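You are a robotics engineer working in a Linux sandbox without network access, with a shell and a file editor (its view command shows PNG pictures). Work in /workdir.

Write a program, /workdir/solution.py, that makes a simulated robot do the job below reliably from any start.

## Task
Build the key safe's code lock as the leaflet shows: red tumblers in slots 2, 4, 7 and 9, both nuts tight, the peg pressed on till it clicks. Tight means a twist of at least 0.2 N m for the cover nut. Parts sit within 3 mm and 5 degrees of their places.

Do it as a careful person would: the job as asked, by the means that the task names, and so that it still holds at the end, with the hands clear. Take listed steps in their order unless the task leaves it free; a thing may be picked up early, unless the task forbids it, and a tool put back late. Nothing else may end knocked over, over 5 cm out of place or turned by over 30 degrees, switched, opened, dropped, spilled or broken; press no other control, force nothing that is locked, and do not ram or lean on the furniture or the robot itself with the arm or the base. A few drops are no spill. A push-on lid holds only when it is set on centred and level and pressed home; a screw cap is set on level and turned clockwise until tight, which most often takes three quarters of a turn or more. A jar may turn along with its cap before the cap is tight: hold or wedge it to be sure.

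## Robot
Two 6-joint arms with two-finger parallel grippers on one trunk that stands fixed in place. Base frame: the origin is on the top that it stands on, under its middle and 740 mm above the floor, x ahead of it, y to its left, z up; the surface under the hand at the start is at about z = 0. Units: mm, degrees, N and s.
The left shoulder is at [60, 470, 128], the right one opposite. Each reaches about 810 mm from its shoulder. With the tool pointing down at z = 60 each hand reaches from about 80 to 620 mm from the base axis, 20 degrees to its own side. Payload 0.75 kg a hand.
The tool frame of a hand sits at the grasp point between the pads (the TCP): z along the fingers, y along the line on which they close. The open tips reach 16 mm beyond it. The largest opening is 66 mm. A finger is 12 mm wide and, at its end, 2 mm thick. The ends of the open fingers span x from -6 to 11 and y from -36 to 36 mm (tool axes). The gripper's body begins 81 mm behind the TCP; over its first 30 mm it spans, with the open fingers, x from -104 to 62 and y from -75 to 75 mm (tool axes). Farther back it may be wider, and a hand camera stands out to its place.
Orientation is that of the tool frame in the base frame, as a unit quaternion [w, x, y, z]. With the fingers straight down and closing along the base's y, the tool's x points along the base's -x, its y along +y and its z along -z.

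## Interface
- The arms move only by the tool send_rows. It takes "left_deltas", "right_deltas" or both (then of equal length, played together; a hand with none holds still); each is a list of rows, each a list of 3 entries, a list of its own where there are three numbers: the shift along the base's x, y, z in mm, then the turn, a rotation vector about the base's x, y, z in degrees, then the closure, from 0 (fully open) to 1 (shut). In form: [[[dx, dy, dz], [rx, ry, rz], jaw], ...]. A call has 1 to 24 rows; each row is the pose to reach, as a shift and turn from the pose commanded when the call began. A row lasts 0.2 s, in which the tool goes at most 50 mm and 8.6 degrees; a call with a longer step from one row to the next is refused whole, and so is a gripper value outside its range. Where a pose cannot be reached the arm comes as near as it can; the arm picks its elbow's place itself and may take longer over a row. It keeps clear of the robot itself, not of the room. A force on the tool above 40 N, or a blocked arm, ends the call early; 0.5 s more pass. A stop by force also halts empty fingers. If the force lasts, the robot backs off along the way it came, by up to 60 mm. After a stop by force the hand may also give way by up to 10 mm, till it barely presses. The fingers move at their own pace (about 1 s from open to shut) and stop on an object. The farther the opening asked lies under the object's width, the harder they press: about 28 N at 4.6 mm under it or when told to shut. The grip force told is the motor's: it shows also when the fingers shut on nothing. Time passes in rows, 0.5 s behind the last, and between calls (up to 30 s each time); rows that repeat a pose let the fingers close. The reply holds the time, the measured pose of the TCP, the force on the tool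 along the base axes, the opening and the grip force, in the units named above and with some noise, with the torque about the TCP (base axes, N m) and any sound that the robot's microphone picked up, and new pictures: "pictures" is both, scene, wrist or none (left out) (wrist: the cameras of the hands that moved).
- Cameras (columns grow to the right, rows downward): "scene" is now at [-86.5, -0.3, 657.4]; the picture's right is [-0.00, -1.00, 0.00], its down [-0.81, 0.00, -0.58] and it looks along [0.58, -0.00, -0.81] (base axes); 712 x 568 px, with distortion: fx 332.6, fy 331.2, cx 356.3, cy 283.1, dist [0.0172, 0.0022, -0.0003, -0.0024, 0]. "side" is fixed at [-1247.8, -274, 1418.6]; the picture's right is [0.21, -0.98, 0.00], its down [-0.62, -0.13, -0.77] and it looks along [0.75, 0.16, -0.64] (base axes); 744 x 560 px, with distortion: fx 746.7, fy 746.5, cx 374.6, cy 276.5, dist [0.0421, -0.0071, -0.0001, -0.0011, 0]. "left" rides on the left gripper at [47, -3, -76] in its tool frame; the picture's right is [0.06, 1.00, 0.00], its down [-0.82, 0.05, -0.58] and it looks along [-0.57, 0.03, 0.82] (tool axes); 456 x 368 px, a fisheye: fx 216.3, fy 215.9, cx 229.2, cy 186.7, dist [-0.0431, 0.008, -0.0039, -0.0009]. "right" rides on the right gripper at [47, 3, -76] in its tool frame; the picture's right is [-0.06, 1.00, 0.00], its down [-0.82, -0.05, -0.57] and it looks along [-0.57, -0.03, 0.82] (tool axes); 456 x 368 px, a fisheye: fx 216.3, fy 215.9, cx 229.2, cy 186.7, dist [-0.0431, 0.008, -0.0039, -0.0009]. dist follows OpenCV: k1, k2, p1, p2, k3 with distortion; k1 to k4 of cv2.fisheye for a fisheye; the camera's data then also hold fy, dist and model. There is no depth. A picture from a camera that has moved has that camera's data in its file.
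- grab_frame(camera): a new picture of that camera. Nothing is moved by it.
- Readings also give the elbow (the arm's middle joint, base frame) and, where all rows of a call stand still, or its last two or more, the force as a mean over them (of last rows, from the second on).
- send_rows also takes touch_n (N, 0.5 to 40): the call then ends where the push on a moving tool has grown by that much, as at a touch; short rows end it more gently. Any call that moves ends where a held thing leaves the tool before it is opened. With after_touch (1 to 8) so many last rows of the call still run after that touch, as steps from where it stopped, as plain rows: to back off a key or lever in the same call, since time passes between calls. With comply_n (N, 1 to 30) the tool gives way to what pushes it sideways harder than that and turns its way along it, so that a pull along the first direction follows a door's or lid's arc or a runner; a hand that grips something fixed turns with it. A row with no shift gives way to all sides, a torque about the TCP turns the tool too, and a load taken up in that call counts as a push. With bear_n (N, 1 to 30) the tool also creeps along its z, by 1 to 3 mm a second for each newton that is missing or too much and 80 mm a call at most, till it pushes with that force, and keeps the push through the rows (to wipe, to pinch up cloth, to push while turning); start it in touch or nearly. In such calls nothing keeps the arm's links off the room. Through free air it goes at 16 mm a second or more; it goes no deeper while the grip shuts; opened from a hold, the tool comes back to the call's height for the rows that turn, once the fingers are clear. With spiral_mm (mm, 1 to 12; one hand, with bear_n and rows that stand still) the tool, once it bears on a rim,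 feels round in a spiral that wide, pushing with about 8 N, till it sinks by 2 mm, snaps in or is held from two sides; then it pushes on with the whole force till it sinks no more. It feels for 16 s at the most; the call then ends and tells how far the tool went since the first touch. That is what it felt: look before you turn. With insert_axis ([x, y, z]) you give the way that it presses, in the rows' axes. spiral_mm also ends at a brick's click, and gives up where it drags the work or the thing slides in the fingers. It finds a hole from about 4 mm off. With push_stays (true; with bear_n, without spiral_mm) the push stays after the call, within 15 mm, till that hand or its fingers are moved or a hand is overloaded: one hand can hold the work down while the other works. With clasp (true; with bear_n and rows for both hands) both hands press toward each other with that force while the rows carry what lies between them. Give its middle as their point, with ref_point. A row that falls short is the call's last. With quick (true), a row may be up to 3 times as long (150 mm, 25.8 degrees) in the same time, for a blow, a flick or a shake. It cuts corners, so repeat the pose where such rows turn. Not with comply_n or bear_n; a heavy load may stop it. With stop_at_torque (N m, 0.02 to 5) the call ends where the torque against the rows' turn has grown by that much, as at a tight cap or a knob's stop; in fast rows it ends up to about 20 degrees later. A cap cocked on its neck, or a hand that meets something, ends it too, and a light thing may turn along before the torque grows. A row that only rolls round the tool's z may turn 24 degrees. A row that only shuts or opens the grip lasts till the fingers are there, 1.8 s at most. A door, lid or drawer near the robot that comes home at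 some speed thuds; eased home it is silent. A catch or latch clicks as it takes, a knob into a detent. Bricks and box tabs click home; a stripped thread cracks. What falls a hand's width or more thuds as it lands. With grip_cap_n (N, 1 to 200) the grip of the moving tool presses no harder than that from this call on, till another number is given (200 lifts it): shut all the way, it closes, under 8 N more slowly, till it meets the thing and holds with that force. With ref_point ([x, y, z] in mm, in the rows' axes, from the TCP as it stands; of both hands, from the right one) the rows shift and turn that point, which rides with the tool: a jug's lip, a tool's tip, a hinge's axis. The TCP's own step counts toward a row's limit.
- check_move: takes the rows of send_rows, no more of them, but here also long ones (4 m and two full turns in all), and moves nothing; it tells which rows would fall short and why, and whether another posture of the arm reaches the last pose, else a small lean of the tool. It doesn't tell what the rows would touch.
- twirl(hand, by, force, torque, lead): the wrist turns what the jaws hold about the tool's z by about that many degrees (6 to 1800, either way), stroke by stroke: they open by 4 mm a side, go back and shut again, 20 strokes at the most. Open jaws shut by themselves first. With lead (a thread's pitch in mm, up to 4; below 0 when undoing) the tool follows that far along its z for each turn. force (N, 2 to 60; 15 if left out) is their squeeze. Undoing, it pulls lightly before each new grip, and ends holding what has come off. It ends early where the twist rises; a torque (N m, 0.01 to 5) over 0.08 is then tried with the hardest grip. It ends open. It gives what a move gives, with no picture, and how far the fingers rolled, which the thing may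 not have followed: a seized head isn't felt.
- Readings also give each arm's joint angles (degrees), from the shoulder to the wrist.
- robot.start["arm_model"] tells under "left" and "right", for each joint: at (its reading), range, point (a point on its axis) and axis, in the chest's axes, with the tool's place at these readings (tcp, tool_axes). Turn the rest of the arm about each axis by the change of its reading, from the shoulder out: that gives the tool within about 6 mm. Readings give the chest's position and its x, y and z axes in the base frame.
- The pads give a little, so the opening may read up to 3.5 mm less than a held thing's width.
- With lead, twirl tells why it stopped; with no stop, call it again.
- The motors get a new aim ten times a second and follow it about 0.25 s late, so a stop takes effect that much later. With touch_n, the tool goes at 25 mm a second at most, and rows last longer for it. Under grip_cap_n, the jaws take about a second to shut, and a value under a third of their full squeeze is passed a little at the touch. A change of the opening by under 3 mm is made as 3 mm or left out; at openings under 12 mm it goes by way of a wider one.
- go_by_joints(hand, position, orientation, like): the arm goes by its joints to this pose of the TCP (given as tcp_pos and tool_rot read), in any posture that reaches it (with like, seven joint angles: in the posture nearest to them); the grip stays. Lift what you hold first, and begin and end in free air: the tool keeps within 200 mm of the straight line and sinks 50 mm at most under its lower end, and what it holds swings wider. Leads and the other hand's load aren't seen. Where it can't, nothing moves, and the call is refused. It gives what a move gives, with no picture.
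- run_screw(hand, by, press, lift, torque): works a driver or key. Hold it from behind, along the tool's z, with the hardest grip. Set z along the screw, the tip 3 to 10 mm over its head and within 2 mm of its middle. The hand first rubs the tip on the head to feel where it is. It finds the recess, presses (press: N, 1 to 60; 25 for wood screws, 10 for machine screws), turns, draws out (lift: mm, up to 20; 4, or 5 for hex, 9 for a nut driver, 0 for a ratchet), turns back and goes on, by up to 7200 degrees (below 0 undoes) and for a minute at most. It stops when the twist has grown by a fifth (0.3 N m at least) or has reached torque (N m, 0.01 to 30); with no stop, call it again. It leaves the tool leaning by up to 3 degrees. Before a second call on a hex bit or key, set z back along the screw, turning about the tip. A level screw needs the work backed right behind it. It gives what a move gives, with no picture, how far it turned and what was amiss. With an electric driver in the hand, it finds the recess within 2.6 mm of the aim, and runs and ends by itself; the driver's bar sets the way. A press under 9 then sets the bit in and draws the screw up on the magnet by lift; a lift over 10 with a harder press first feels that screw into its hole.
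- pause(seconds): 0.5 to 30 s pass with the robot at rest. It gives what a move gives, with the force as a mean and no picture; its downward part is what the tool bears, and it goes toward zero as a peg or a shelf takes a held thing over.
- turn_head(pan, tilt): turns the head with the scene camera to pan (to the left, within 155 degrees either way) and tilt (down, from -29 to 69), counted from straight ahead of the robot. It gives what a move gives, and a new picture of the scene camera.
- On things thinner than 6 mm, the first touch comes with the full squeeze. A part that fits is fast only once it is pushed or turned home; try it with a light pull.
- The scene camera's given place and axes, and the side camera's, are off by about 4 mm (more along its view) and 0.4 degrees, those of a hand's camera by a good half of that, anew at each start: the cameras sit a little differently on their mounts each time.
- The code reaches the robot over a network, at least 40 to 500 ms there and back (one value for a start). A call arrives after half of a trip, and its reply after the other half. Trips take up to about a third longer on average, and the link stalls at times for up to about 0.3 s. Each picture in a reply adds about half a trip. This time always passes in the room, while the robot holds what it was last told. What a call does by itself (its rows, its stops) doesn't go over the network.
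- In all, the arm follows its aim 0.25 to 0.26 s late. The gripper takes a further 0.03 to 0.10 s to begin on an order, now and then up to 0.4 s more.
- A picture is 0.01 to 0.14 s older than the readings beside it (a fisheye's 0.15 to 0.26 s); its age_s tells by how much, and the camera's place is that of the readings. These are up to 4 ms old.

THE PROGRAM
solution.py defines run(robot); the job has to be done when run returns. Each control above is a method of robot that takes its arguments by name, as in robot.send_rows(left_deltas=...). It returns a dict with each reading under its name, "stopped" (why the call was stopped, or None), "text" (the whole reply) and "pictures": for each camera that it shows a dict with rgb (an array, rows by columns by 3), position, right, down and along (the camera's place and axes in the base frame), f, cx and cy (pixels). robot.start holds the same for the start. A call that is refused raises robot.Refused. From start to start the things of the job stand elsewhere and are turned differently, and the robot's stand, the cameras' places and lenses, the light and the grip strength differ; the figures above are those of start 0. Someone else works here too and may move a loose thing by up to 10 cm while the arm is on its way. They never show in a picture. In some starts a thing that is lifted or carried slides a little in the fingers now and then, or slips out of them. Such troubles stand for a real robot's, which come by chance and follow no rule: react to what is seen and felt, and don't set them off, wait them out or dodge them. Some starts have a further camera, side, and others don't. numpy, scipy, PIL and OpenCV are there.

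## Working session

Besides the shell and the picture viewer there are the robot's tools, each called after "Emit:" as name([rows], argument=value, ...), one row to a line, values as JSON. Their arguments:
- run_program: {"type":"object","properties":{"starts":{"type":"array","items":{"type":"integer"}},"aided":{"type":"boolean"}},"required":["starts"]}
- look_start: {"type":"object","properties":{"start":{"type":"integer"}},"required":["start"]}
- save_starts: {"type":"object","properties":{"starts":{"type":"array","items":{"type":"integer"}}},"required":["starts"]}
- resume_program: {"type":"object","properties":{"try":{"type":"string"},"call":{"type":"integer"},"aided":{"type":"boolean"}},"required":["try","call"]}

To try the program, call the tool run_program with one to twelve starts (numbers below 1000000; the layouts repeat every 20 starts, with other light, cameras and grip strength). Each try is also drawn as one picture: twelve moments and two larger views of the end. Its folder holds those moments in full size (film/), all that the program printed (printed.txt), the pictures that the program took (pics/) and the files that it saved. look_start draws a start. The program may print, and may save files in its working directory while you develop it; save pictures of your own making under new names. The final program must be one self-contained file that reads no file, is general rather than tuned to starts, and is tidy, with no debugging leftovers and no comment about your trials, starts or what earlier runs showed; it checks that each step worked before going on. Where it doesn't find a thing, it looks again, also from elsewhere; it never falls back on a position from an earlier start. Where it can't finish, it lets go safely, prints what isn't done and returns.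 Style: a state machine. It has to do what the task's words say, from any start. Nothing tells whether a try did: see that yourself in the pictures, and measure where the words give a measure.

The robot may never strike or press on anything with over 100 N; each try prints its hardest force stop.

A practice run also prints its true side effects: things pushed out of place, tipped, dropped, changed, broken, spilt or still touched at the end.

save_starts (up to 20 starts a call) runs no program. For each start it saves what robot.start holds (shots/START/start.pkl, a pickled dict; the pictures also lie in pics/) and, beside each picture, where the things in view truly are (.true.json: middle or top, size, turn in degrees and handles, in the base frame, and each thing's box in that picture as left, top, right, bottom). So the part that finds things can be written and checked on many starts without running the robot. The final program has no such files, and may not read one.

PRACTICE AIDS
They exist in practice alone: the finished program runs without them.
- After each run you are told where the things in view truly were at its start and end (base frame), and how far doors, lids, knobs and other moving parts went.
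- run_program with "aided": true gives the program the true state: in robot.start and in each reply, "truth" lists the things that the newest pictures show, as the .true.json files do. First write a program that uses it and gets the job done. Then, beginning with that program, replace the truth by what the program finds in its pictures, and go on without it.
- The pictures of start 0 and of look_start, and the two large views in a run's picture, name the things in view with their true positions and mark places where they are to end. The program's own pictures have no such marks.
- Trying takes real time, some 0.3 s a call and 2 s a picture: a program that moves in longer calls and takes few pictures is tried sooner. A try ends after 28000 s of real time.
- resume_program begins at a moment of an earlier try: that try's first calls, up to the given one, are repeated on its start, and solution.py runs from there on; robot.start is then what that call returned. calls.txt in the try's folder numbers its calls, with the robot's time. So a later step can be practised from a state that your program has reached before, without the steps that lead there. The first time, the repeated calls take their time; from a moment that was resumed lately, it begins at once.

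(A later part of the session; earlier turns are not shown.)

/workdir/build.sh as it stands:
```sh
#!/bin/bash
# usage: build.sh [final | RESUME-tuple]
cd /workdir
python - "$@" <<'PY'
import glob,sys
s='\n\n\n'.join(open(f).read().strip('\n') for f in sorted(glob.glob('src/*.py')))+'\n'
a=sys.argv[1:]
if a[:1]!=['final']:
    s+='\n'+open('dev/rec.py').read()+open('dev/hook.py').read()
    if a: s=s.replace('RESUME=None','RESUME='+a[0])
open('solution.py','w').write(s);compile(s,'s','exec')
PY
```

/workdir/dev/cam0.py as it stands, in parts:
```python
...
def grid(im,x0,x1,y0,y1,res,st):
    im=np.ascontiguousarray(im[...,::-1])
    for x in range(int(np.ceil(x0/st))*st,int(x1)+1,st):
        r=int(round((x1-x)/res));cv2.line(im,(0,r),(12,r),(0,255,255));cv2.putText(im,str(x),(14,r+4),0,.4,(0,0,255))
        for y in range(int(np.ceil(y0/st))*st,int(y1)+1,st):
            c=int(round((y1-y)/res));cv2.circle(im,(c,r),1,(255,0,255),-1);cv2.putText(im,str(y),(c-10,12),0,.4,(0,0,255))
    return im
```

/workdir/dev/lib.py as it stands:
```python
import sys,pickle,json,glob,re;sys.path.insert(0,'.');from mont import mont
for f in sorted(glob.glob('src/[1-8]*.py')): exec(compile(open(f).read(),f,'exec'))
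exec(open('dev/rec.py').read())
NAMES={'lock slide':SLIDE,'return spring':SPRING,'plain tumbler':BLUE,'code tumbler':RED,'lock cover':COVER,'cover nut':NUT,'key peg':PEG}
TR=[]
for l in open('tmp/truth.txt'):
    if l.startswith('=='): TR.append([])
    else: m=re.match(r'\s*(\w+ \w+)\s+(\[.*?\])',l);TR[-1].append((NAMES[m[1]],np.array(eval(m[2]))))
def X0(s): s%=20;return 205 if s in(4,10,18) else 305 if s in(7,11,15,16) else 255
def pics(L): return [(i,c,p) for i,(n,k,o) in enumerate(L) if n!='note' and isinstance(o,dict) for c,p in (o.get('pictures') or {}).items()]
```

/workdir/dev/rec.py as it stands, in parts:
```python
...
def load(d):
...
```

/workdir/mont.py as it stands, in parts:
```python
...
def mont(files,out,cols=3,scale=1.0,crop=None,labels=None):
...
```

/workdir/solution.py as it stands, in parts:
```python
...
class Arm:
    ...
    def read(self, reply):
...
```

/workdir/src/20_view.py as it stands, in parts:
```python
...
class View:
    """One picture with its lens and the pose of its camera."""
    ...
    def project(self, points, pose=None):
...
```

```bash
cd /workdir && echo 't>3800' > dev/stop.txt && ./build.sh final && awk 'length>120{print FILENAME": "FNR}' solution.py; wc -l solution.py; python - <<'EOF'
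import ast,collections,re
s=open('/workdir/solution.py').read();t=ast.parse(s)
words=collections.Counter(re.findall(r'[A-Za-z_]\w*',re.sub(r'""".*?"""|#.*?\n','\n',s,flags=re.S)))
for n in ast.walk(t):
    if isinstance(n,(ast.FunctionDef,ast.ClassDef)) and words[n.name]<2 and n.name.upper() not in s and not n.name.startswith('__'): print('unused def',n.name)
    if isinstance(n,ast.Attribute) and isinstance(n.ctx,ast.Store) and words[n.attr]<2: print('unused attr',n.attr)
    if isinstance(n,ast.FunctionDef):
        st={x.id for x in ast.walk(n) if isinstance(x,ast.Name) and isinstance(x.ctx,ast.Store)}|{a.arg for a in n.args.args}
        ld={x.id for x in ast.walk(n) if isinstance(x,ast.Name) and isinstance(x.ctx,ast.Load)}
        if st-ld-{'_','self'}: print('unused local',n.name,st-ld-{'_','self'})
for n in t.body:
    if isinstance(n,ast.Assign):
        for x in ast.walk(n):
            if isinstance(x,ast.Name) and isinstance(x.ctx,ast.Store) and words[x.id]<2: print('unused const',x.id)
print(re.findall(r'open\(|truth|pickle|import \w+',s))
EOF
ls runs | tail -2
```

```text
1924 solution.py
unused local add_cues {'votes'}
unused local find_coils {'score'}
['import itertools', 'import re', 'import dataclass', 'import Enum', 'import cv2', 'import numpy', 'import Rotation']
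055_start119
056_start116
```

Emit:
run_program(starts=[120,121,122,123,124,125,126,127,128,129], aided=false)

```text
start 120: the program ran to its end; ended at 1048 s after 527 calls; force stops 0; side effects: none; picture: runs/057_start120/film.png
truly, at the start (base frame, mm): lock slide middle [416.0, -181.0, 24.0], turned -24.0 degrees; return spring middle [397.0, 124.0, 25.0], turned 28.0 degrees; plain tumbler middle [329.0, 371.0, 4.0], turned 177.0 degrees; code tumbler middle [342.0, 250.0, 26.0], turned 65.0 degrees; plain tumbler middle [163.0, 331.0, 26.0], turned -99.0 degrees; code tumbler middle [245.0, 275.0, 26.0], turned -170.0 degrees; plain tumbler middle [259.0, 185.0, 26.0], turned -20.0 degrees; plain tumbler middle [206.0, 121.0, 26.0], turned -105.0 degrees; code tumbler middle [274.0, 224.0, 26.0], turned 156.0 degrees; plain tumbler middle [111.0, 283.0, 7.0], turned 96.0 degrees; code tumbler middle [238.0, 141.0, 26.0], turned -153.0 degrees; plain tumbler middle [289.0, 342.0, 26.0], turned 131.0 degrees; lock cover middle [225.0, -235.0, 33.0], turned -90.0 degrees; cover nut middle [401.0, 56.0, 19.0], turned -105.0 degrees; cover nut middle [418.0, -287.0, 19.0], turned 5.0 degrees; key peg middle [324.0, -144.0, 21.0], turned -3.0 degrees
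truly, at the end (base frame, mm): lock slide middle [255.0, 11.0, 36.0], turned 90.0 degrees; return spring middle [255.0, -55.0, 37.0], turned 7.0 degrees; plain tumbler middle [226.0, -50.0, 38.0], turned -90.0 degrees; code tumbler middle [227.0, -25.0, 38.0], turned 89.0 degrees; plain tumbler middle [283.0, -50.0, 38.0], turned 90.0 degrees; code tumbler middle [227.0, 25.0, 38.0], turned -89.0 degrees; plain tumbler middle [283.0, 0.0, 38.0], turned 90.0 degrees; plain tumbler middle [283.0, 50.0, 38.0], turned -91.0 degrees; code tumbler middle [283.0, -25.0, 38.0], turned -91.0 degrees; plain tumbler middle [227.0, 0.0, 38.0], turned 89.0 degrees; code tumbler middle [283.0, 25.0, 38.0], turned -90.0 degrees; plain tumbler middle [227.0, 50.0, 38.0], turned 90.0 degrees; lock cover middle [255.0, 0.0, 66.0], turned -90.0 degrees; cover nut middle [255.0, 83.0, 64.0], turned -120.0 degrees; cover nut middle [254.0, -83.0, 64.0], turned 31.0 degrees; key peg middle [255.0, 0.0, 85.0], turned 166.0 degrees
the lock is built

start 121: the program ran to its end; ended at 1236 s after 596 calls; force stops 0; side effects: none; picture: runs/057_start121/film.png
truly, at the start (base frame, mm): lock slide middle [382.0, 150.0, 24.0], turned 126.0 degrees; return spring middle [340.0, -45.0, 25.0], turned 21.0 degrees; plain tumbler middle [288.0, 382.0, 4.0], turned -82.0 degrees; code tumbler middle [423.0, 257.0, 26.0], turned 51.0 degrees; plain tumbler middle [199.0, 375.0, 4.0], turned -9.0 degrees; code tumbler middle [111.0, 170.0, 14.0], turned -52.0 degrees; plain tumbler middle [270.0, 272.0, 26.0], turned 91.0 degrees; plain tumbler middle [153.0, 255.0, 26.0], turned -63.0 degrees; code tumbler middle [348.0, 341.0, 26.0], turned -142.0 degrees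; plain tumbler middle [146.0, 85.0, 26.0], turned -72.0 degrees; code tumbler middle [124.0, 1.0, 7.0], turned 80.0 degrees; plain tumbler middle [264.0, 303.0, 26.0], turned -88.0 degrees; lock cover middle [225.0, -235.0, 33.0], turned -90.0 degrees; cover nut middle [351.0, 72.0, 19.0], turned 105.0 degrees; cover nut middle [314.0, -276.0, 19.0], turned -16.0 degrees; key peg middle [362.0, -267.0, 21.0], turned 1.0 degrees
truly, at the end (base frame, mm): lock slide middle [255.0, 11.0, 36.0], turned 90.0 degrees; return spring middle [255.0, -55.0, 37.0], turned 23.0 degrees; plain tumbler middle [227.0, -50.0, 38.0], turned -89.0 degrees; code tumbler middle [282.0, -25.0, 38.0], turned 90.0 degrees; plain tumbler middle [227.0, 0.0, 38.0], turned -90.0 degrees; code tumbler middle [283.0, 25.0, 38.0], turned 87.0 degrees; plain tumbler middle [283.0, 0.0, 38.0], turned 90.0 degrees; plain tumbler middle [283.0, -50.0, 38.0], turned -90.0 degrees; code tumbler middle [227.0, 25.0, 38.0], turned -90.0 degrees; plain tumbler middle [283.0, 50.0, 38.0], turned 90.0 degrees; plain tumbler middle [227.0, 50.0, 38.0], turned -91.0 degrees; lock cover middle [255.0, 0.0, 66.0], turned -90.0 degrees; cover nut middle [255.0, 83.0, 64.0], turned 88.0 degrees; cover nut middle [255.0, -83.0, 64.0], turned -2.0 degrees; key peg middle [255.0, 0.0, 85.0], turned 139.0 degrees; letter box door of flat 7 middle [212.0, -596.0, 267.0], turned to 0.0 degrees (shut 0.0, open 88.0)
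truly, parts that move: letter box door of flat 7 turns from 0 (shut) to 88 (open) degrees: 0 at the start, 0 to 0 on the way, 0 at the end
the lock is built

start 122: the program ran to its end; ended at 1090 s after 527 calls; force stops 0; side effects: none; picture: runs/057_start122/film.png
truly, at the start (base frame, mm): lock slide middle [441.0, -54.0, 24.0], turned 72.0 degrees; return spring middle [373.0, 162.0, 25.0], turned -113.0 degrees; plain tumbler middle [259.0, 267.0, 26.0], turned -180.0 degrees; code tumbler middle [397.0, 239.0, 26.0], turned -178.0 degrees; plain tumbler middle [191.0, 344.0, 26.0], turned 134.0 degrees; code tumbler middle [142.0, 125.0, 26.0], turned 51.0 degrees; plain tumbler middle [324.0, 152.0, 26.0], turned -85.0 degrees; plain tumbler middle [173.0, 13.0, 26.0], turned -75.0 degrees; code tumbler middle [360.0, 227.0, 26.0], turned 21.0 degrees; plain tumbler middle [202.0, 119.0, 26.0], turned -4.0 degrees; code tumbler middle [162.0, 272.0, 26.0], turned -51.0 degrees; plain tumbler middle [348.0, 273.0, 26.0], turned 68.0 degrees; lock cover middle [225.0, -235.0, 33.0], turned -90.0 degrees; cover nut middle [336.0, 39.0, 19.0], turned 106.0 degrees; cover nut middle [390.0, -272.0, 19.0], turned -97.0 degrees; key peg middle [303.0, -125.0, 21.0], turned 2.0 degrees
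truly, at the end (base frame, mm): lock slide middle [255.0, 11.0, 36.0], turned 90.0 degrees; return spring middle [255.0, -55.0, 37.0], turned -91.0 degrees; plain tumbler middle [227.0, 50.0, 38.0], turned -90.0 degrees; code tumbler middle [227.0, -25.0, 38.0], turned -88.0 degrees; plain tumbler middle [227.0, -50.0, 38.0], turned 90.0 degrees; code tumbler middle [283.0, 26.0, 38.0], turned 90.0 degrees; plain tumbler middle [283.0, -49.0, 38.0], turned -90.0 degrees; plain tumbler middle [283.0, 0.0, 38.0], turned -90.0 degrees; code tumbler middle [283.0, -25.0, 38.0], turned 90.0 degrees; plain tumbler middle [283.0, 50.0, 38.0], turned 90.0 degrees; code tumbler middle [226.0, 25.0, 38.0], turned 90.0 degrees; plain tumbler middle [227.0, 0.0, 38.0], turned 91.0 degrees; lock cover middle [255.0, -1.0, 66.0], turned -90.0 degrees; cover nut middle [255.0, 83.0, 64.0], turned 55.0 degrees; cover nut middle [255.0, -83.0, 64.0], turned -88.0 degrees; key peg middle [255.0, 0.0, 85.0], turned -42.0 degrees
the lock is built

start 123: the program ran to its end; ended at 1067 s after 542 calls; force stops 0; side effects: none; picture: runs/057_start123/film.png
truly, at the start (base frame, mm): lock slide middle [427.0, -22.0, 24.0], turned 51.0 degrees; return spring middle [393.0, -197.0, 25.0], turned -128.0 degrees; plain tumbler middle [341.0, 297.0, 26.0], turned 152.0 degrees; code tumbler middle [403.0, 380.0, 4.0], turned 7.0 degrees; plain tumbler middle [145.0, -62.0, 26.0], turned -93.0 degrees; code tumbler middle [169.0, 179.0, 26.0], turned 41.0 degrees; plain tumbler middle [323.0, 358.0, 14.0], turned 13.0 degrees; plain tumbler middle [122.0, 218.0, 4.0], turned -103.0 degrees; code tumbler middle [250.0, 216.0, 26.0], turned 58.0 degrees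; plain tumbler middle [115.0, 14.0, 14.0], turned 159.0 degrees; code tumbler middle [154.0, 258.0, 26.0], turned 19.0 degrees; plain tumbler middle [252.0, 183.0, 26.0], turned -159.0 degrees; lock cover middle [225.0, -235.0, 33.0], turned -90.0 degrees; cover nut middle [410.0, -125.0, 19.0], turned -117.0 degrees; cover nut middle [381.0, -304.0, 19.0], turned 13.0 degrees; key peg middle [329.0, -360.0, 13.0], turned -103.0 degrees
truly, at the end (base frame, mm): lock slide middle [255.0, 11.0, 36.0], turned 90.0 degrees; return spring middle [255.0, -55.0, 37.0], turned -110.0 degrees; code tumbler middle [227.0, -25.0, 38.0], turned -90.0 degrees; plain tumbler middle [283.0, 0.0, 38.0], turned -90.0 degrees; code tumbler middle [283.0, 25.0, 38.0], turned 90.0 degrees; plain tumbler middle [227.0, 0.0, 38.0], turned 88.0 degrees; plain tumbler middle [227.0, -50.0, 38.0], turned 90.0 degrees; plain tumbler middle [283.0, -50.0, 38.0], turned 90.0 degrees; code tumbler middle [227.0, 25.0, 38.0], turned 90.0 degrees; lock cover middle [255.0, 0.0, 66.0], turned -90.0 degrees; cover nut middle [255.0, 83.0, 64.0], turned -104.0 degrees; cover nut middle [255.0, -83.0, 64.0], turned 31.0 degrees; key peg middle [255.0, 0.0, 85.0], turned 43.0 degrees; letter box door of flat 7 middle [212.0, -596.0, 267.0], turned to 0.0 degrees (shut 0.0, open 88.0); letter flap of flat 7 middle [212.0, -596.0, 300.0], turned to -0.0 degrees (shut 0.0, open 80.0); letter box door of flat 5 middle [212.0, -596.0, 392.0], turned to 0.0 degrees (shut 0.0, open 88.0)
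truly, parts that move: letter box door of flat 7 turns from 0 (shut) to 88 (open) degrees: 0 at the start, 0 to 0 on the way, 0 at the end; letter flap of flat 7 turns from 0 (shut) to 80 (open) degrees: -0 at the start, -0 to -0 on the way, -0 at the end; letter box door of flat 5 turns from 0 (shut) to 88 (open) degrees: 0 at the start, 0 to 0 on the way, 0 at the end; letter box lock of flat 7 turns from 0 (shut) to 90 (open) degrees: 0 at the start, 0 to 0 on the way, 0 at the end
the lock is built

start 124: the program ran to its end; ended at 988 s after 501 calls; force stops 0; side effects: none; picture: runs/057_start124/film.png
truly, at the start (base frame, mm): lock slide middle [298.0, -10.0, 24.0], turned -95.0 degrees; return spring middle [358.0, -178.0, 25.0], turned -21.0 degrees; plain tumbler middle [297.0, 308.0, 26.0], turned -54.0 degrees; code tumbler middle [217.0, 154.0, 26.0], turned 136.0 degrees; plain tumbler middle [77.0, 31.0, 14.0], turned 20.0 degrees; code tumbler middle [93.0, 197.0, 26.0], turned 117.0 degrees; plain tumbler middle [354.0, 258.0, 26.0], turned 24.0 degrees; plain tumbler middle [100.0, 162.0, 26.0], turned 143.0 degrees; code tumbler middle [300.0, 276.0, 26.0], turned 13.0 degrees; plain tumbler middle [81.0, 103.0, 14.0], turned 171.0 degrees; code tumbler middle [131.0, 96.0, 26.0], turned 143.0 degrees; plain tumbler middle [274.0, 221.0, 26.0], turned -85.0 degrees; lock cover middle [175.0, -235.0, 33.0], turned -90.0 degrees; cover nut middle [338.0, -8.0, 19.0], turned 29.0 degrees; cover nut middle [253.0, -339.0, 19.0], turned 29.0 degrees; key peg middle [348.0, -225.0, 21.0], turned -57.0 degrees
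truly, at the end (base frame, mm): lock slide middle [205.0, 11.0, 36.0], turned -90.0 degrees; return spring middle [205.0, -55.0, 37.0], turned 17.0 degrees; plain tumbler middle [177.0, -50.0, 38.0], turned -90.0 degrees; code tumbler middle [233.0, -25.0, 38.0], turned -88.0 degrees; code tumbler middle [177.0, 25.0, 38.0], turned -90.0 degrees; plain tumbler middle [177.0, 0.0, 38.0], turned 93.0 degrees; plain tumbler middle [233.0, -50.0, 38.0], turned -90.0 degrees; code tumbler middle [177.0, -25.0, 38.0], turned 89.0 degrees; plain tumbler middle [233.0, 0.0, 38.0], turned -90.0 degrees; code tumbler middle [233.0, 25.0, 38.0], turned -90.0 degrees; lock cover middle [205.0, 0.0, 66.0], turned -90.0 degrees; cover nut middle [205.0, 83.0, 64.0], turned -10.0 degrees; cover nut middle [205.0, -83.0, 64.0], turned 47.0 degrees; key peg middle [205.0, 0.0, 84.0], turned 11.0 degrees; letter box door of flat 7 middle [162.0, -596.0, 267.0], turned to 0.0 degrees (shut 0.0, open 88.0); letter flap of flat 7 middle [162.0, -596.0, 300.0], turned to -0.0 degrees (shut 0.0, open 80.0)
truly, parts that move: letter box door of flat 7 turns from 0 (shut) to 88 (open) degrees: 0 at the start, 0 to 0 on the way, 0 at the end; letter flap of flat 7 turns from 0 (shut) to 80 (open) degrees: -0 at the start, -0 to -0 on the way, -0 at the end
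the lock is built

start 125: the program ran to its end; ended at 1133 s after 662 calls; force stops 0; side effects: none; picture: runs/057_start125/film.png
truly, at the start (base frame, mm): lock slide middle [382.0, -124.0, 24.0], turned -4.0 degrees; return spring middle [401.0, 156.0, 25.0], turned 91.0 degrees; plain tumbler middle [271.0, 306.0, 26.0], turned -7.0 degrees; code tumbler middle [266.0, 265.0, 26.0], turned 175.0 degrees; plain tumbler middle [179.0, -15.0, 26.0], turned 89.0 degrees; code tumbler middle [242.0, 120.0, 26.0], turned 120.0 degrees; plain tumbler middle [340.0, 341.0, 26.0], turned 51.0 degrees; plain tumbler middle [126.0, 209.0, 14.0], turned 169.0 degrees; code tumbler middle [324.0, 178.0, 26.0], turned 89.0 degrees; plain tumbler middle [112.0, 97.0, 7.0], turned -102.0 degrees; code tumbler middle [182.0, 347.0, 26.0], turned -53.0 degrees; plain tumbler middle [327.0, 133.0, 26.0], turned 118.0 degrees; lock cover middle [225.0, -235.0, 33.0], turned -90.0 degrees; cover nut middle [409.0, -204.0, 19.0], turned -154.0 degrees; cover nut middle [353.0, -337.0, 19.0], turned -121.0 degrees; key peg middle [403.0, -331.0, 21.0], turned -118.0 degrees
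truly, at the end (base frame, mm): lock cover middle [255.0, -1.0, 66.0], turned -90.0 degrees; cover nut middle [255.0, 83.0, 64.0], turned -127.0 degrees; cover nut middle [254.0, -83.0, 64.0], turned -102.0 degrees; key peg middle [255.0, -1.0, 85.0], turned 161.0 degrees; letter box door of flat 7 middle [212.0, -596.0, 267.0], turned to 0.0 degrees (shut 0.0, open 88.0)
truly, parts that move: letter box door of flat 7 turns from 0 (shut) to 88 (open) degrees: 0 at the start, 0 to 0 on the way, 0 at the end
tighten: the nut is not tight yet
the lock is built

start 126: the program ran to its end; ended at 979 s after 527 calls; force stops 0; side effects: none; picture: runs/057_start126/film.png
truly, at the start (base frame, mm): lock slide middle [425.0, 142.0, 24.0], turned 66.0 degrees; return spring middle [348.0, 45.0, 25.0], turned -141.0 degrees; plain tumbler middle [293.0, 369.0, 4.0], turned 56.0 degrees; code tumbler middle [254.0, 294.0, 26.0], turned -113.0 degrees; plain tumbler middle [128.0, 198.0, 14.0], turned -72.0 degrees; code tumbler middle [121.0, 346.0, 4.0], turned 82.0 degrees; plain tumbler middle [327.0, 11.0, 26.0], turned -24.0 degrees; plain tumbler middle [233.0, 207.0, 26.0], turned -148.0 degrees; code tumbler middle [341.0, 247.0, 26.0], turned 84.0 degrees; plain tumbler middle [144.0, 14.0, 26.0], turned 11.0 degrees; code tumbler middle [146.0, 234.0, 26.0], turned -127.0 degrees; plain tumbler middle [370.0, 241.0, 26.0], turned -100.0 degrees; lock cover middle [225.0, -235.0, 33.0], turned -90.0 degrees; cover nut middle [421.0, -83.0, 19.0], turned 53.0 degrees; cover nut middle [347.0, -336.0, 19.0], turned 121.0 degrees; key peg middle [409.0, -222.0, 21.0], turned 45.0 degrees
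truly, at the end (base frame, mm): lock cover middle [255.0, 0.0, 66.0], turned -90.0 degrees; cover nut middle [255.0, 83.0, 64.0], turned 62.0 degrees; cover nut middle [255.0, -83.0, 64.0], turned 147.0 degrees; key peg middle [255.0, 0.0, 85.0], turned 138.0 degrees; letter box door of flat 7 middle [212.0, -596.0, 267.0], turned to 0.0 degrees (shut 0.0, open 88.0); letter flap of flat 7 middle [212.0, -596.0, 300.0], turned to -0.0 degrees (shut 0.0, open 80.0); letter box door of flat 5 middle [212.0, -596.0, 392.0], turned to 0.0 degrees (shut 0.0, open 88.0); letter box lock of flat 7 middle [112.0, -610.0, 250.0], turned to 0.0 degrees (shut 0.0, open 90.0)
truly, parts that move: letter box door of flat 7 turns from 0 (shut) to 88 (open) degrees: 0 at the start, 0 to 0 on the way, 0 at the end; letter flap of flat 7 turns from 0 (shut) to 80 (open) degrees: -0 at the start, -0 to -0 on the way, -0 at the end; letter box door of flat 5 turns from 0 (shut) to 88 (open) degrees: 0 at the start, 0 to 0 on the way, 0 at the end; letter box lock of flat 7 turns from 0 (shut) to 90 (open) degrees: 0 at the start, 0 to 0 on the way, 0 at the end
the lock is built

start 127: the program ran to its end; ended at 1351 s after 608 calls; force stops 0; side effects: none; picture: runs/057_start127/film.png
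truly, at the start (base frame, mm): lock slide middle [469.0, -2.0, 24.0], turned -175.0 degrees; return spring middle [474.0, 127.0, 25.0], turned -170.0 degrees; plain tumbler middle [373.0, 360.0, 14.0], turned -105.0 degrees; code tumbler middle [307.0, 320.0, 26.0], turned -23.0 degrees; plain tumbler middle [171.0, -57.0, 14.0], turned 50.0 degrees; code tumbler middle [174.0, 155.0, 14.0], turned -174.0 degrees; plain tumbler middle [443.0, 303.0, 26.0], turned -31.0 degrees; plain tumbler middle [164.0, 249.0, 14.0], turned -102.0 degrees; code tumbler middle [378.0, 109.0, 26.0], turned -64.0 degrees; plain tumbler middle [283.0, 247.0, 26.0], turned 168.0 degrees; code tumbler middle [228.0, 131.0, 26.0], turned 57.0 degrees; plain tumbler middle [423.0, 241.0, 26.0], turned -47.0 degrees; lock cover middle [275.0, -235.0, 33.0], turned -90.0 degrees; cover nut middle [441.0, -93.0, 19.0], turned 101.0 degrees; cover nut middle [473.0, -316.0, 19.0], turned 97.0 degrees; key peg middle [418.0, -325.0, 21.0], turned -174.0 degrees
truly, at the end (base frame, mm): lock cover middle [304.0, 0.0, 66.0], turned -90.0 degrees; cover nut middle [305.0, 82.0, 64.0], turned 108.0 degrees; cover nut middle [304.0, -84.0, 64.0], turned 119.0 degrees; key peg middle [304.0, -1.0, 85.0], turned -19.0 degrees; letter box door of flat 7 middle [262.0, -596.0, 267.0], turned to 0.0 degrees (shut 0.0, open 88.0); letter flap of flat 7 middle [262.0, -596.0, 300.0], turned to -0.0 degrees (shut 0.0, open 80.0); letter box door of flat 5 middle [262.0, -596.0, 392.0], turned to 0.0 degrees (shut 0.0, open 88.0); letter flap of flat 5 middle [262.0, -596.0, 425.0], turned to -0.0 degrees (shut 0.0, open 80.0); letter box door of flat 8 middle [-8.0, -596.0, 267.0], turned to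 0.0 degrees (shut 0.0, open 88.0); letter flap of flat 8 middle [-8.0, -596.0, 300.0], turned to -0.0 degrees (shut 0.0, open 80.0)
truly, parts that move: letter box door of flat 7 turns from 0 (shut) to 88 (open) degrees: 0 at the start, 0 to 0 on the way, 0 at the end; letter flap of flat 7 turns from 0 (shut) to 80 (open) degrees: -0 at the start, -0 to -0 on the way, -0 at the end; letter box door of flat 5 turns from 0 (shut) to 88 (open) degrees: 0 at the start, 0 to 0 on the way, 0 at the end; letter box lock of flat 7 turns from 0 (shut) to 90 (open) degrees: 0 at the start, 0 to 0 on the way, 0 at the end; letter box door of flat 8 turns from 0 (shut) to 88 (open) degrees: 0 at the start, 0 to 0 on the way, 0 at the end; letter flap of flat 8 turns from 0 (shut) to 80 (open) degrees: -0 at the start, -0 to -0 on the way, -0 at the end; letter flap of flat 5 turns from 0 (shut) to 80 (open) degrees: -0 at the start, -0 to -0 on the way, -0 at the end
pick: the spring is not where it was
the lock is built

start 128: the program ran to its end; ended at 1147 s after 571 calls; force stops 0; side effects: none; picture: runs/057_start128/film.png
truly, at the start (base frame, mm): lock slide middle [359.0, 209.0, 24.0], turned -139.0 degrees; return spring middle [409.0, -56.0, 25.0], turned 144.0 degrees; plain tumbler middle [396.0, 273.0, 26.0], turned 23.0 degrees; code tumbler middle [281.0, 370.0, 4.0], turned 63.0 degrees; plain tumbler middle [166.0, 217.0, 26.0], turned -105.0 degrees; code tumbler middle [130.0, 198.0, 14.0], turned 155.0 degrees; plain tumbler middle [324.0, 145.0, 26.0], turned 0.0 degrees; plain tumbler middle [112.0, -64.0, 14.0], turned 116.0 degrees; code tumbler middle [300.0, 150.0, 26.0], turned -90.0 degrees; plain tumbler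 middle [124.0, 141.0, 14.0], turned -75.0 degrees; code tumbler middle [179.0, 340.0, 26.0], turned 9.0 degrees; plain tumbler middle [357.0, 371.0, 7.0], turned 4.0 degrees; lock cover middle [225.0, -235.0, 33.0], turned -90.0 degrees; cover nut middle [355.0, -216.0, 19.0], turned -101.0 degrees; cover nut middle [308.0, -288.0, 19.0], turned -45.0 degrees; key peg middle [350.0, -328.0, 21.0], turned 143.0 degrees
truly, at the end (base frame, mm): lock slide middle [255.0, 11.0, 36.0], turned 90.0 degrees; return spring middle [255.0, -55.0, 37.0], turned 162.0 degrees; code tumbler middle [227.0, -25.0, 38.0], turned 90.0 degrees; plain tumbler middle [227.0, 50.0, 38.0], turned -90.0 degrees; code tumbler middle [283.0, -24.0, 38.0], turned -90.0 degrees; plain tumbler middle [283.0, 50.0, 38.0], turned 90.0 degrees; plain tumbler middle [283.0, 0.0, 38.0], turned 90.0 degrees; code tumbler middle [283.0, 26.0, 38.0], turned -89.0 degrees; plain tumbler middle [283.0, -50.0, 38.0], turned -90.0 degrees; code tumbler middle [227.0, 25.0, 38.0], turned 90.0 degrees; plain tumbler middle [227.0, -50.0, 38.0], turned -90.0 degrees; lock cover middle [255.0, 0.0, 66.0], turned -89.0 degrees; cover nut middle [255.0, 83.0, 64.0], turned -73.0 degrees; cover nut middle [255.0, -83.0, 64.0], turned -30.0 degrees; key peg middle [255.0, 0.0, 84.0], turned 138.0 degrees; letter box door of flat 7 middle [212.0, -596.0, 267.0], turned to 0.0 degrees (shut 0.0, open 88.0)
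truly, parts that move: letter box door of flat 7 turns from 0 (shut) to 88 (open) degrees: 0 at the start, 0 to 0 on the way, 0 at the end
the lock is built

start 129: the program ran to its end; ended at 1159 s after 572 calls; force stops 0; side effects: none; picture: runs/057_start129/film.png
truly, at the start (base frame, mm): lock slide middle [395.0, -164.0, 24.0], turned -35.0 degrees; return spring middle [390.0, 191.0, 25.0], turned -68.0 degrees; plain tumbler middle [290.0, 338.0, 26.0], turned -39.0 degrees; code tumbler middle [431.0, 222.0, 26.0], turned 83.0 degrees; plain tumbler middle [249.0, 144.0, 26.0], turned -28.0 degrees; code tumbler middle [120.0, 275.0, 14.0], turned -102.0 degrees; plain tumbler middle [263.0, 257.0, 26.0], turned 76.0 degrees; plain tumbler middle [115.0, 97.0, 4.0], turned -175.0 degrees; code tumbler middle [389.0, 349.0, 26.0], turned 59.0 degrees; plain tumbler middle [248.0, 198.0, 26.0], turned -174.0 degrees; code tumbler middle [207.0, 372.0, 4.0], turned -20.0 degrees; plain tumbler middle [337.0, 251.0, 26.0], turned -46.0 degrees; lock cover middle [225.0, -235.0, 33.0], turned -90.0 degrees; cover nut middle [343.0, 116.0, 19.0], turned 167.0 degrees; cover nut middle [330.0, -348.0, 19.0], turned -90.0 degrees; key peg middle [388.0, -278.0, 21.0], turned 148.0 degrees
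truly, at the end (base frame, mm): lock slide middle [255.0, 10.0, 36.0], turned 90.0 degrees; return spring middle [255.0, -55.0, 37.0], turned -137.0 degrees; plain tumbler middle [226.0, -50.0, 38.0], turned -90.0 degrees; code tumbler middle [282.0, 25.0, 38.0], turned 90.0 degrees; plain tumbler middle [283.0, 50.0, 38.0], turned 90.0 degrees; plain tumbler middle [227.0, 50.0, 38.0], turned 90.0 degrees; plain tumbler middle [227.0, -1.0, 38.0], turned -90.0 degrees; code tumbler middle [227.0, 25.0, 38.0], turned 90.0 degrees; plain tumbler middle [283.0, 0.0, 38.0], turned -90.0 degrees; code tumbler middle [227.0, -25.0, 38.0], turned 90.0 degrees; plain tumbler middle [283.0, -50.0, 38.0], turned -90.0 degrees; lock cover middle [255.0, -1.0, 66.0], turned -90.0 degrees; cover nut middle [255.0, 83.0, 64.0], turned 153.0 degrees; cover nut middle [254.0, -83.0, 64.0], turned -61.0 degrees; key peg middle [255.0, -1.0, 84.0], turned 136.0 degrees; letter box door of flat 7 middle [212.0, -596.0, 267.0], turned to 0.0 degrees (shut 0.0, open 88.0)
truly, parts that move: letter box door of flat 7 turns from 0 (shut) to 88 (open) degrees: 0 at the start, 0 to 0 on the way, 0 at the end
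the lock is built
```

```bash
cd /workdir && cp -r src old/src_057 && cp solution.py old/solution_057.py && md5sum solution.py && ls runs/057_start125 && ls runs/057_start125/pics | wc -l && ls runs/057_start125/pics | grep scene | tr '\n' ' ' | cut -c1-900; echo; tail -25 runs/057_start125/calls.txt | cut -c1-200
```

```text
8acb839d9762a1f447d2e148677d6534  solution.py
calls.txt
film
film.png
pics
printed.txt
solution.py
534
000_scene.json 000_scene.png 013_scene.json 013_scene.png 038_scene.json 038_scene.png 043_scene.json 043_scene.png 080_scene.json 080_scene.png 108_scene.json 108_scene.png 133_scene.json 133_scene.png 155_scene.json 155_scene.png 181_scene.json 181_scene.png 208_scene.json 208_scene.png 232_scene.json 232_scene.png 260_scene.json 260_scene.png 283_scene.json 283_scene.png 311_scene.json 311_scene.png 332_scene.json 332_scene.png 358_scene.json 358_scene.png 498_scene.json 498_scene.png 540_scene.json 540_scene.png 680_scene.json 680_scene.png 

638 1099.2 s send_rows
639 1100.3 s send_rows
640 1101.6 s send_rows
641 1102.8 s send_rows
642 1103.8 s send_rows
643 1104.6 s send_rows
644 1105.6 s send_rows
645 1106.6 s send_rows
646 1107.4 s send_rows
647 1108.2 s send_rows
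648 1108.3 s grab_frame
649 1109.5 s send_rows
650 1110.7 s send_rows
651 1113.6 s send_rows
652 1118.2 s send_rows
653 1121.2 s send_rows
654 1122.8 s send_rows
655 1123.9 s send_rows
656 1124.7 s send_rows
657 1125.5 s send_rows
658 1126.4 s send_rows
659 1127.2 s send_rows
660 1128.2 s send_rows
661 1129.4 s send_rows
662 1132.9 s send_rows
```

```bash
cd /workdir && cat mont.py; cat runs/057_start125/pics/332_scene.json | cut -c1-600; cat > dev/verify.py <<'EOF'
# for each try: the last head picture with the case still open, and the last one of all
exec(open('dev/lib.py').read())
ims=[];lab=[]
for d in sorted(glob.glob(f'runs/{sys.argv[1]}_*')):
    s=int(d.split('start')[1]);last=None
    for f in sorted(glob.glob(d+'/pics/*_scene.png'),key=lambda f:int(f.split('/')[-1].split('_')[0])):
        im=cv2.imread(f);j=json.load(open(f[:-3]+'json'));v=View({**j,'rgb':im[...,::-1]})
        P=grid(np.arange(70,-70,-.7)+X0(s),np.arange(110,-110,-.7),[45]);px=v.project(P).reshape(200,-1,2)
        t=cv2.remap(im,px.astype(np.float32),None,cv2.INTER_CUBIC)
        if last is None: ref=np.median(t[50:150,60:250])
        if np.median(t[50:150,60:250])>.6*ref: last=(t,f)
    ims.append(last[0]);lab.append(f"{s} {last[1].split('/')[-1][:3]}")
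mont(ims,'tmp/a.png',4,labels=lab)
EOF
python dev/verify.py 057
```

```text
import sys,cv2,numpy as np
def mont(files,out,cols=3,scale=1.0,crop=None,labels=None):
    ims=[]
    for i,f in enumerate(files):
        im=cv2.imread(f) if isinstance(f,str) else f
        if crop: im=im[crop[1]:crop[3],crop[0]:crop[2]]
        im=cv2.resize(im,None,fx=scale,fy=scale,interpolation=cv2.INTER_CUBIC if scale>=1 else cv2.INTER_AREA)
        lab=labels[i] if labels else (f.split('/')[-1][:-4] if isinstance(f,str) else str(i))
        cv2.putText(im,str(lab),(3,14),0,0.5,(0,255,255),1)
        ims.append(im)
    h=max(i.shape[0] for i in ims);w=max(i.shape[1] for i in ims)
    ims=[np.pad(i,((0,h-i.shape[0]),(0,w-i.shape[1]),(0,0))) for i in ims]
    cols=min(cols,len(ims))
    while len(ims)%cols: ims.append(np.zeros_like(ims[0]))
    cv2.imwrite(out,np.vstack([np.hstack(ims[i:i+cols]) for i in range(0,len(ims),cols)]))
if __name__=='__main__':
    mont(sys.argv[4:],sys.argv[1],int(sys.argv[2]),float(sys.argv[3]))
{"position": [-95.6, 5.4, 647.9], "right": [0.0835, -0.9965, 0.0], "down": [-0.8818, -0.0739, -0.4659], "along": [0.4642, 0.0389, -0.8849], "f": 363.2, "cx": 356.3, "cy": 283.1, "fy": 361.7, "dist": [0.0172, 0.0022, -0.0003, -0.0024, 0], "model": "radial", "age_s": 0.027}
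```

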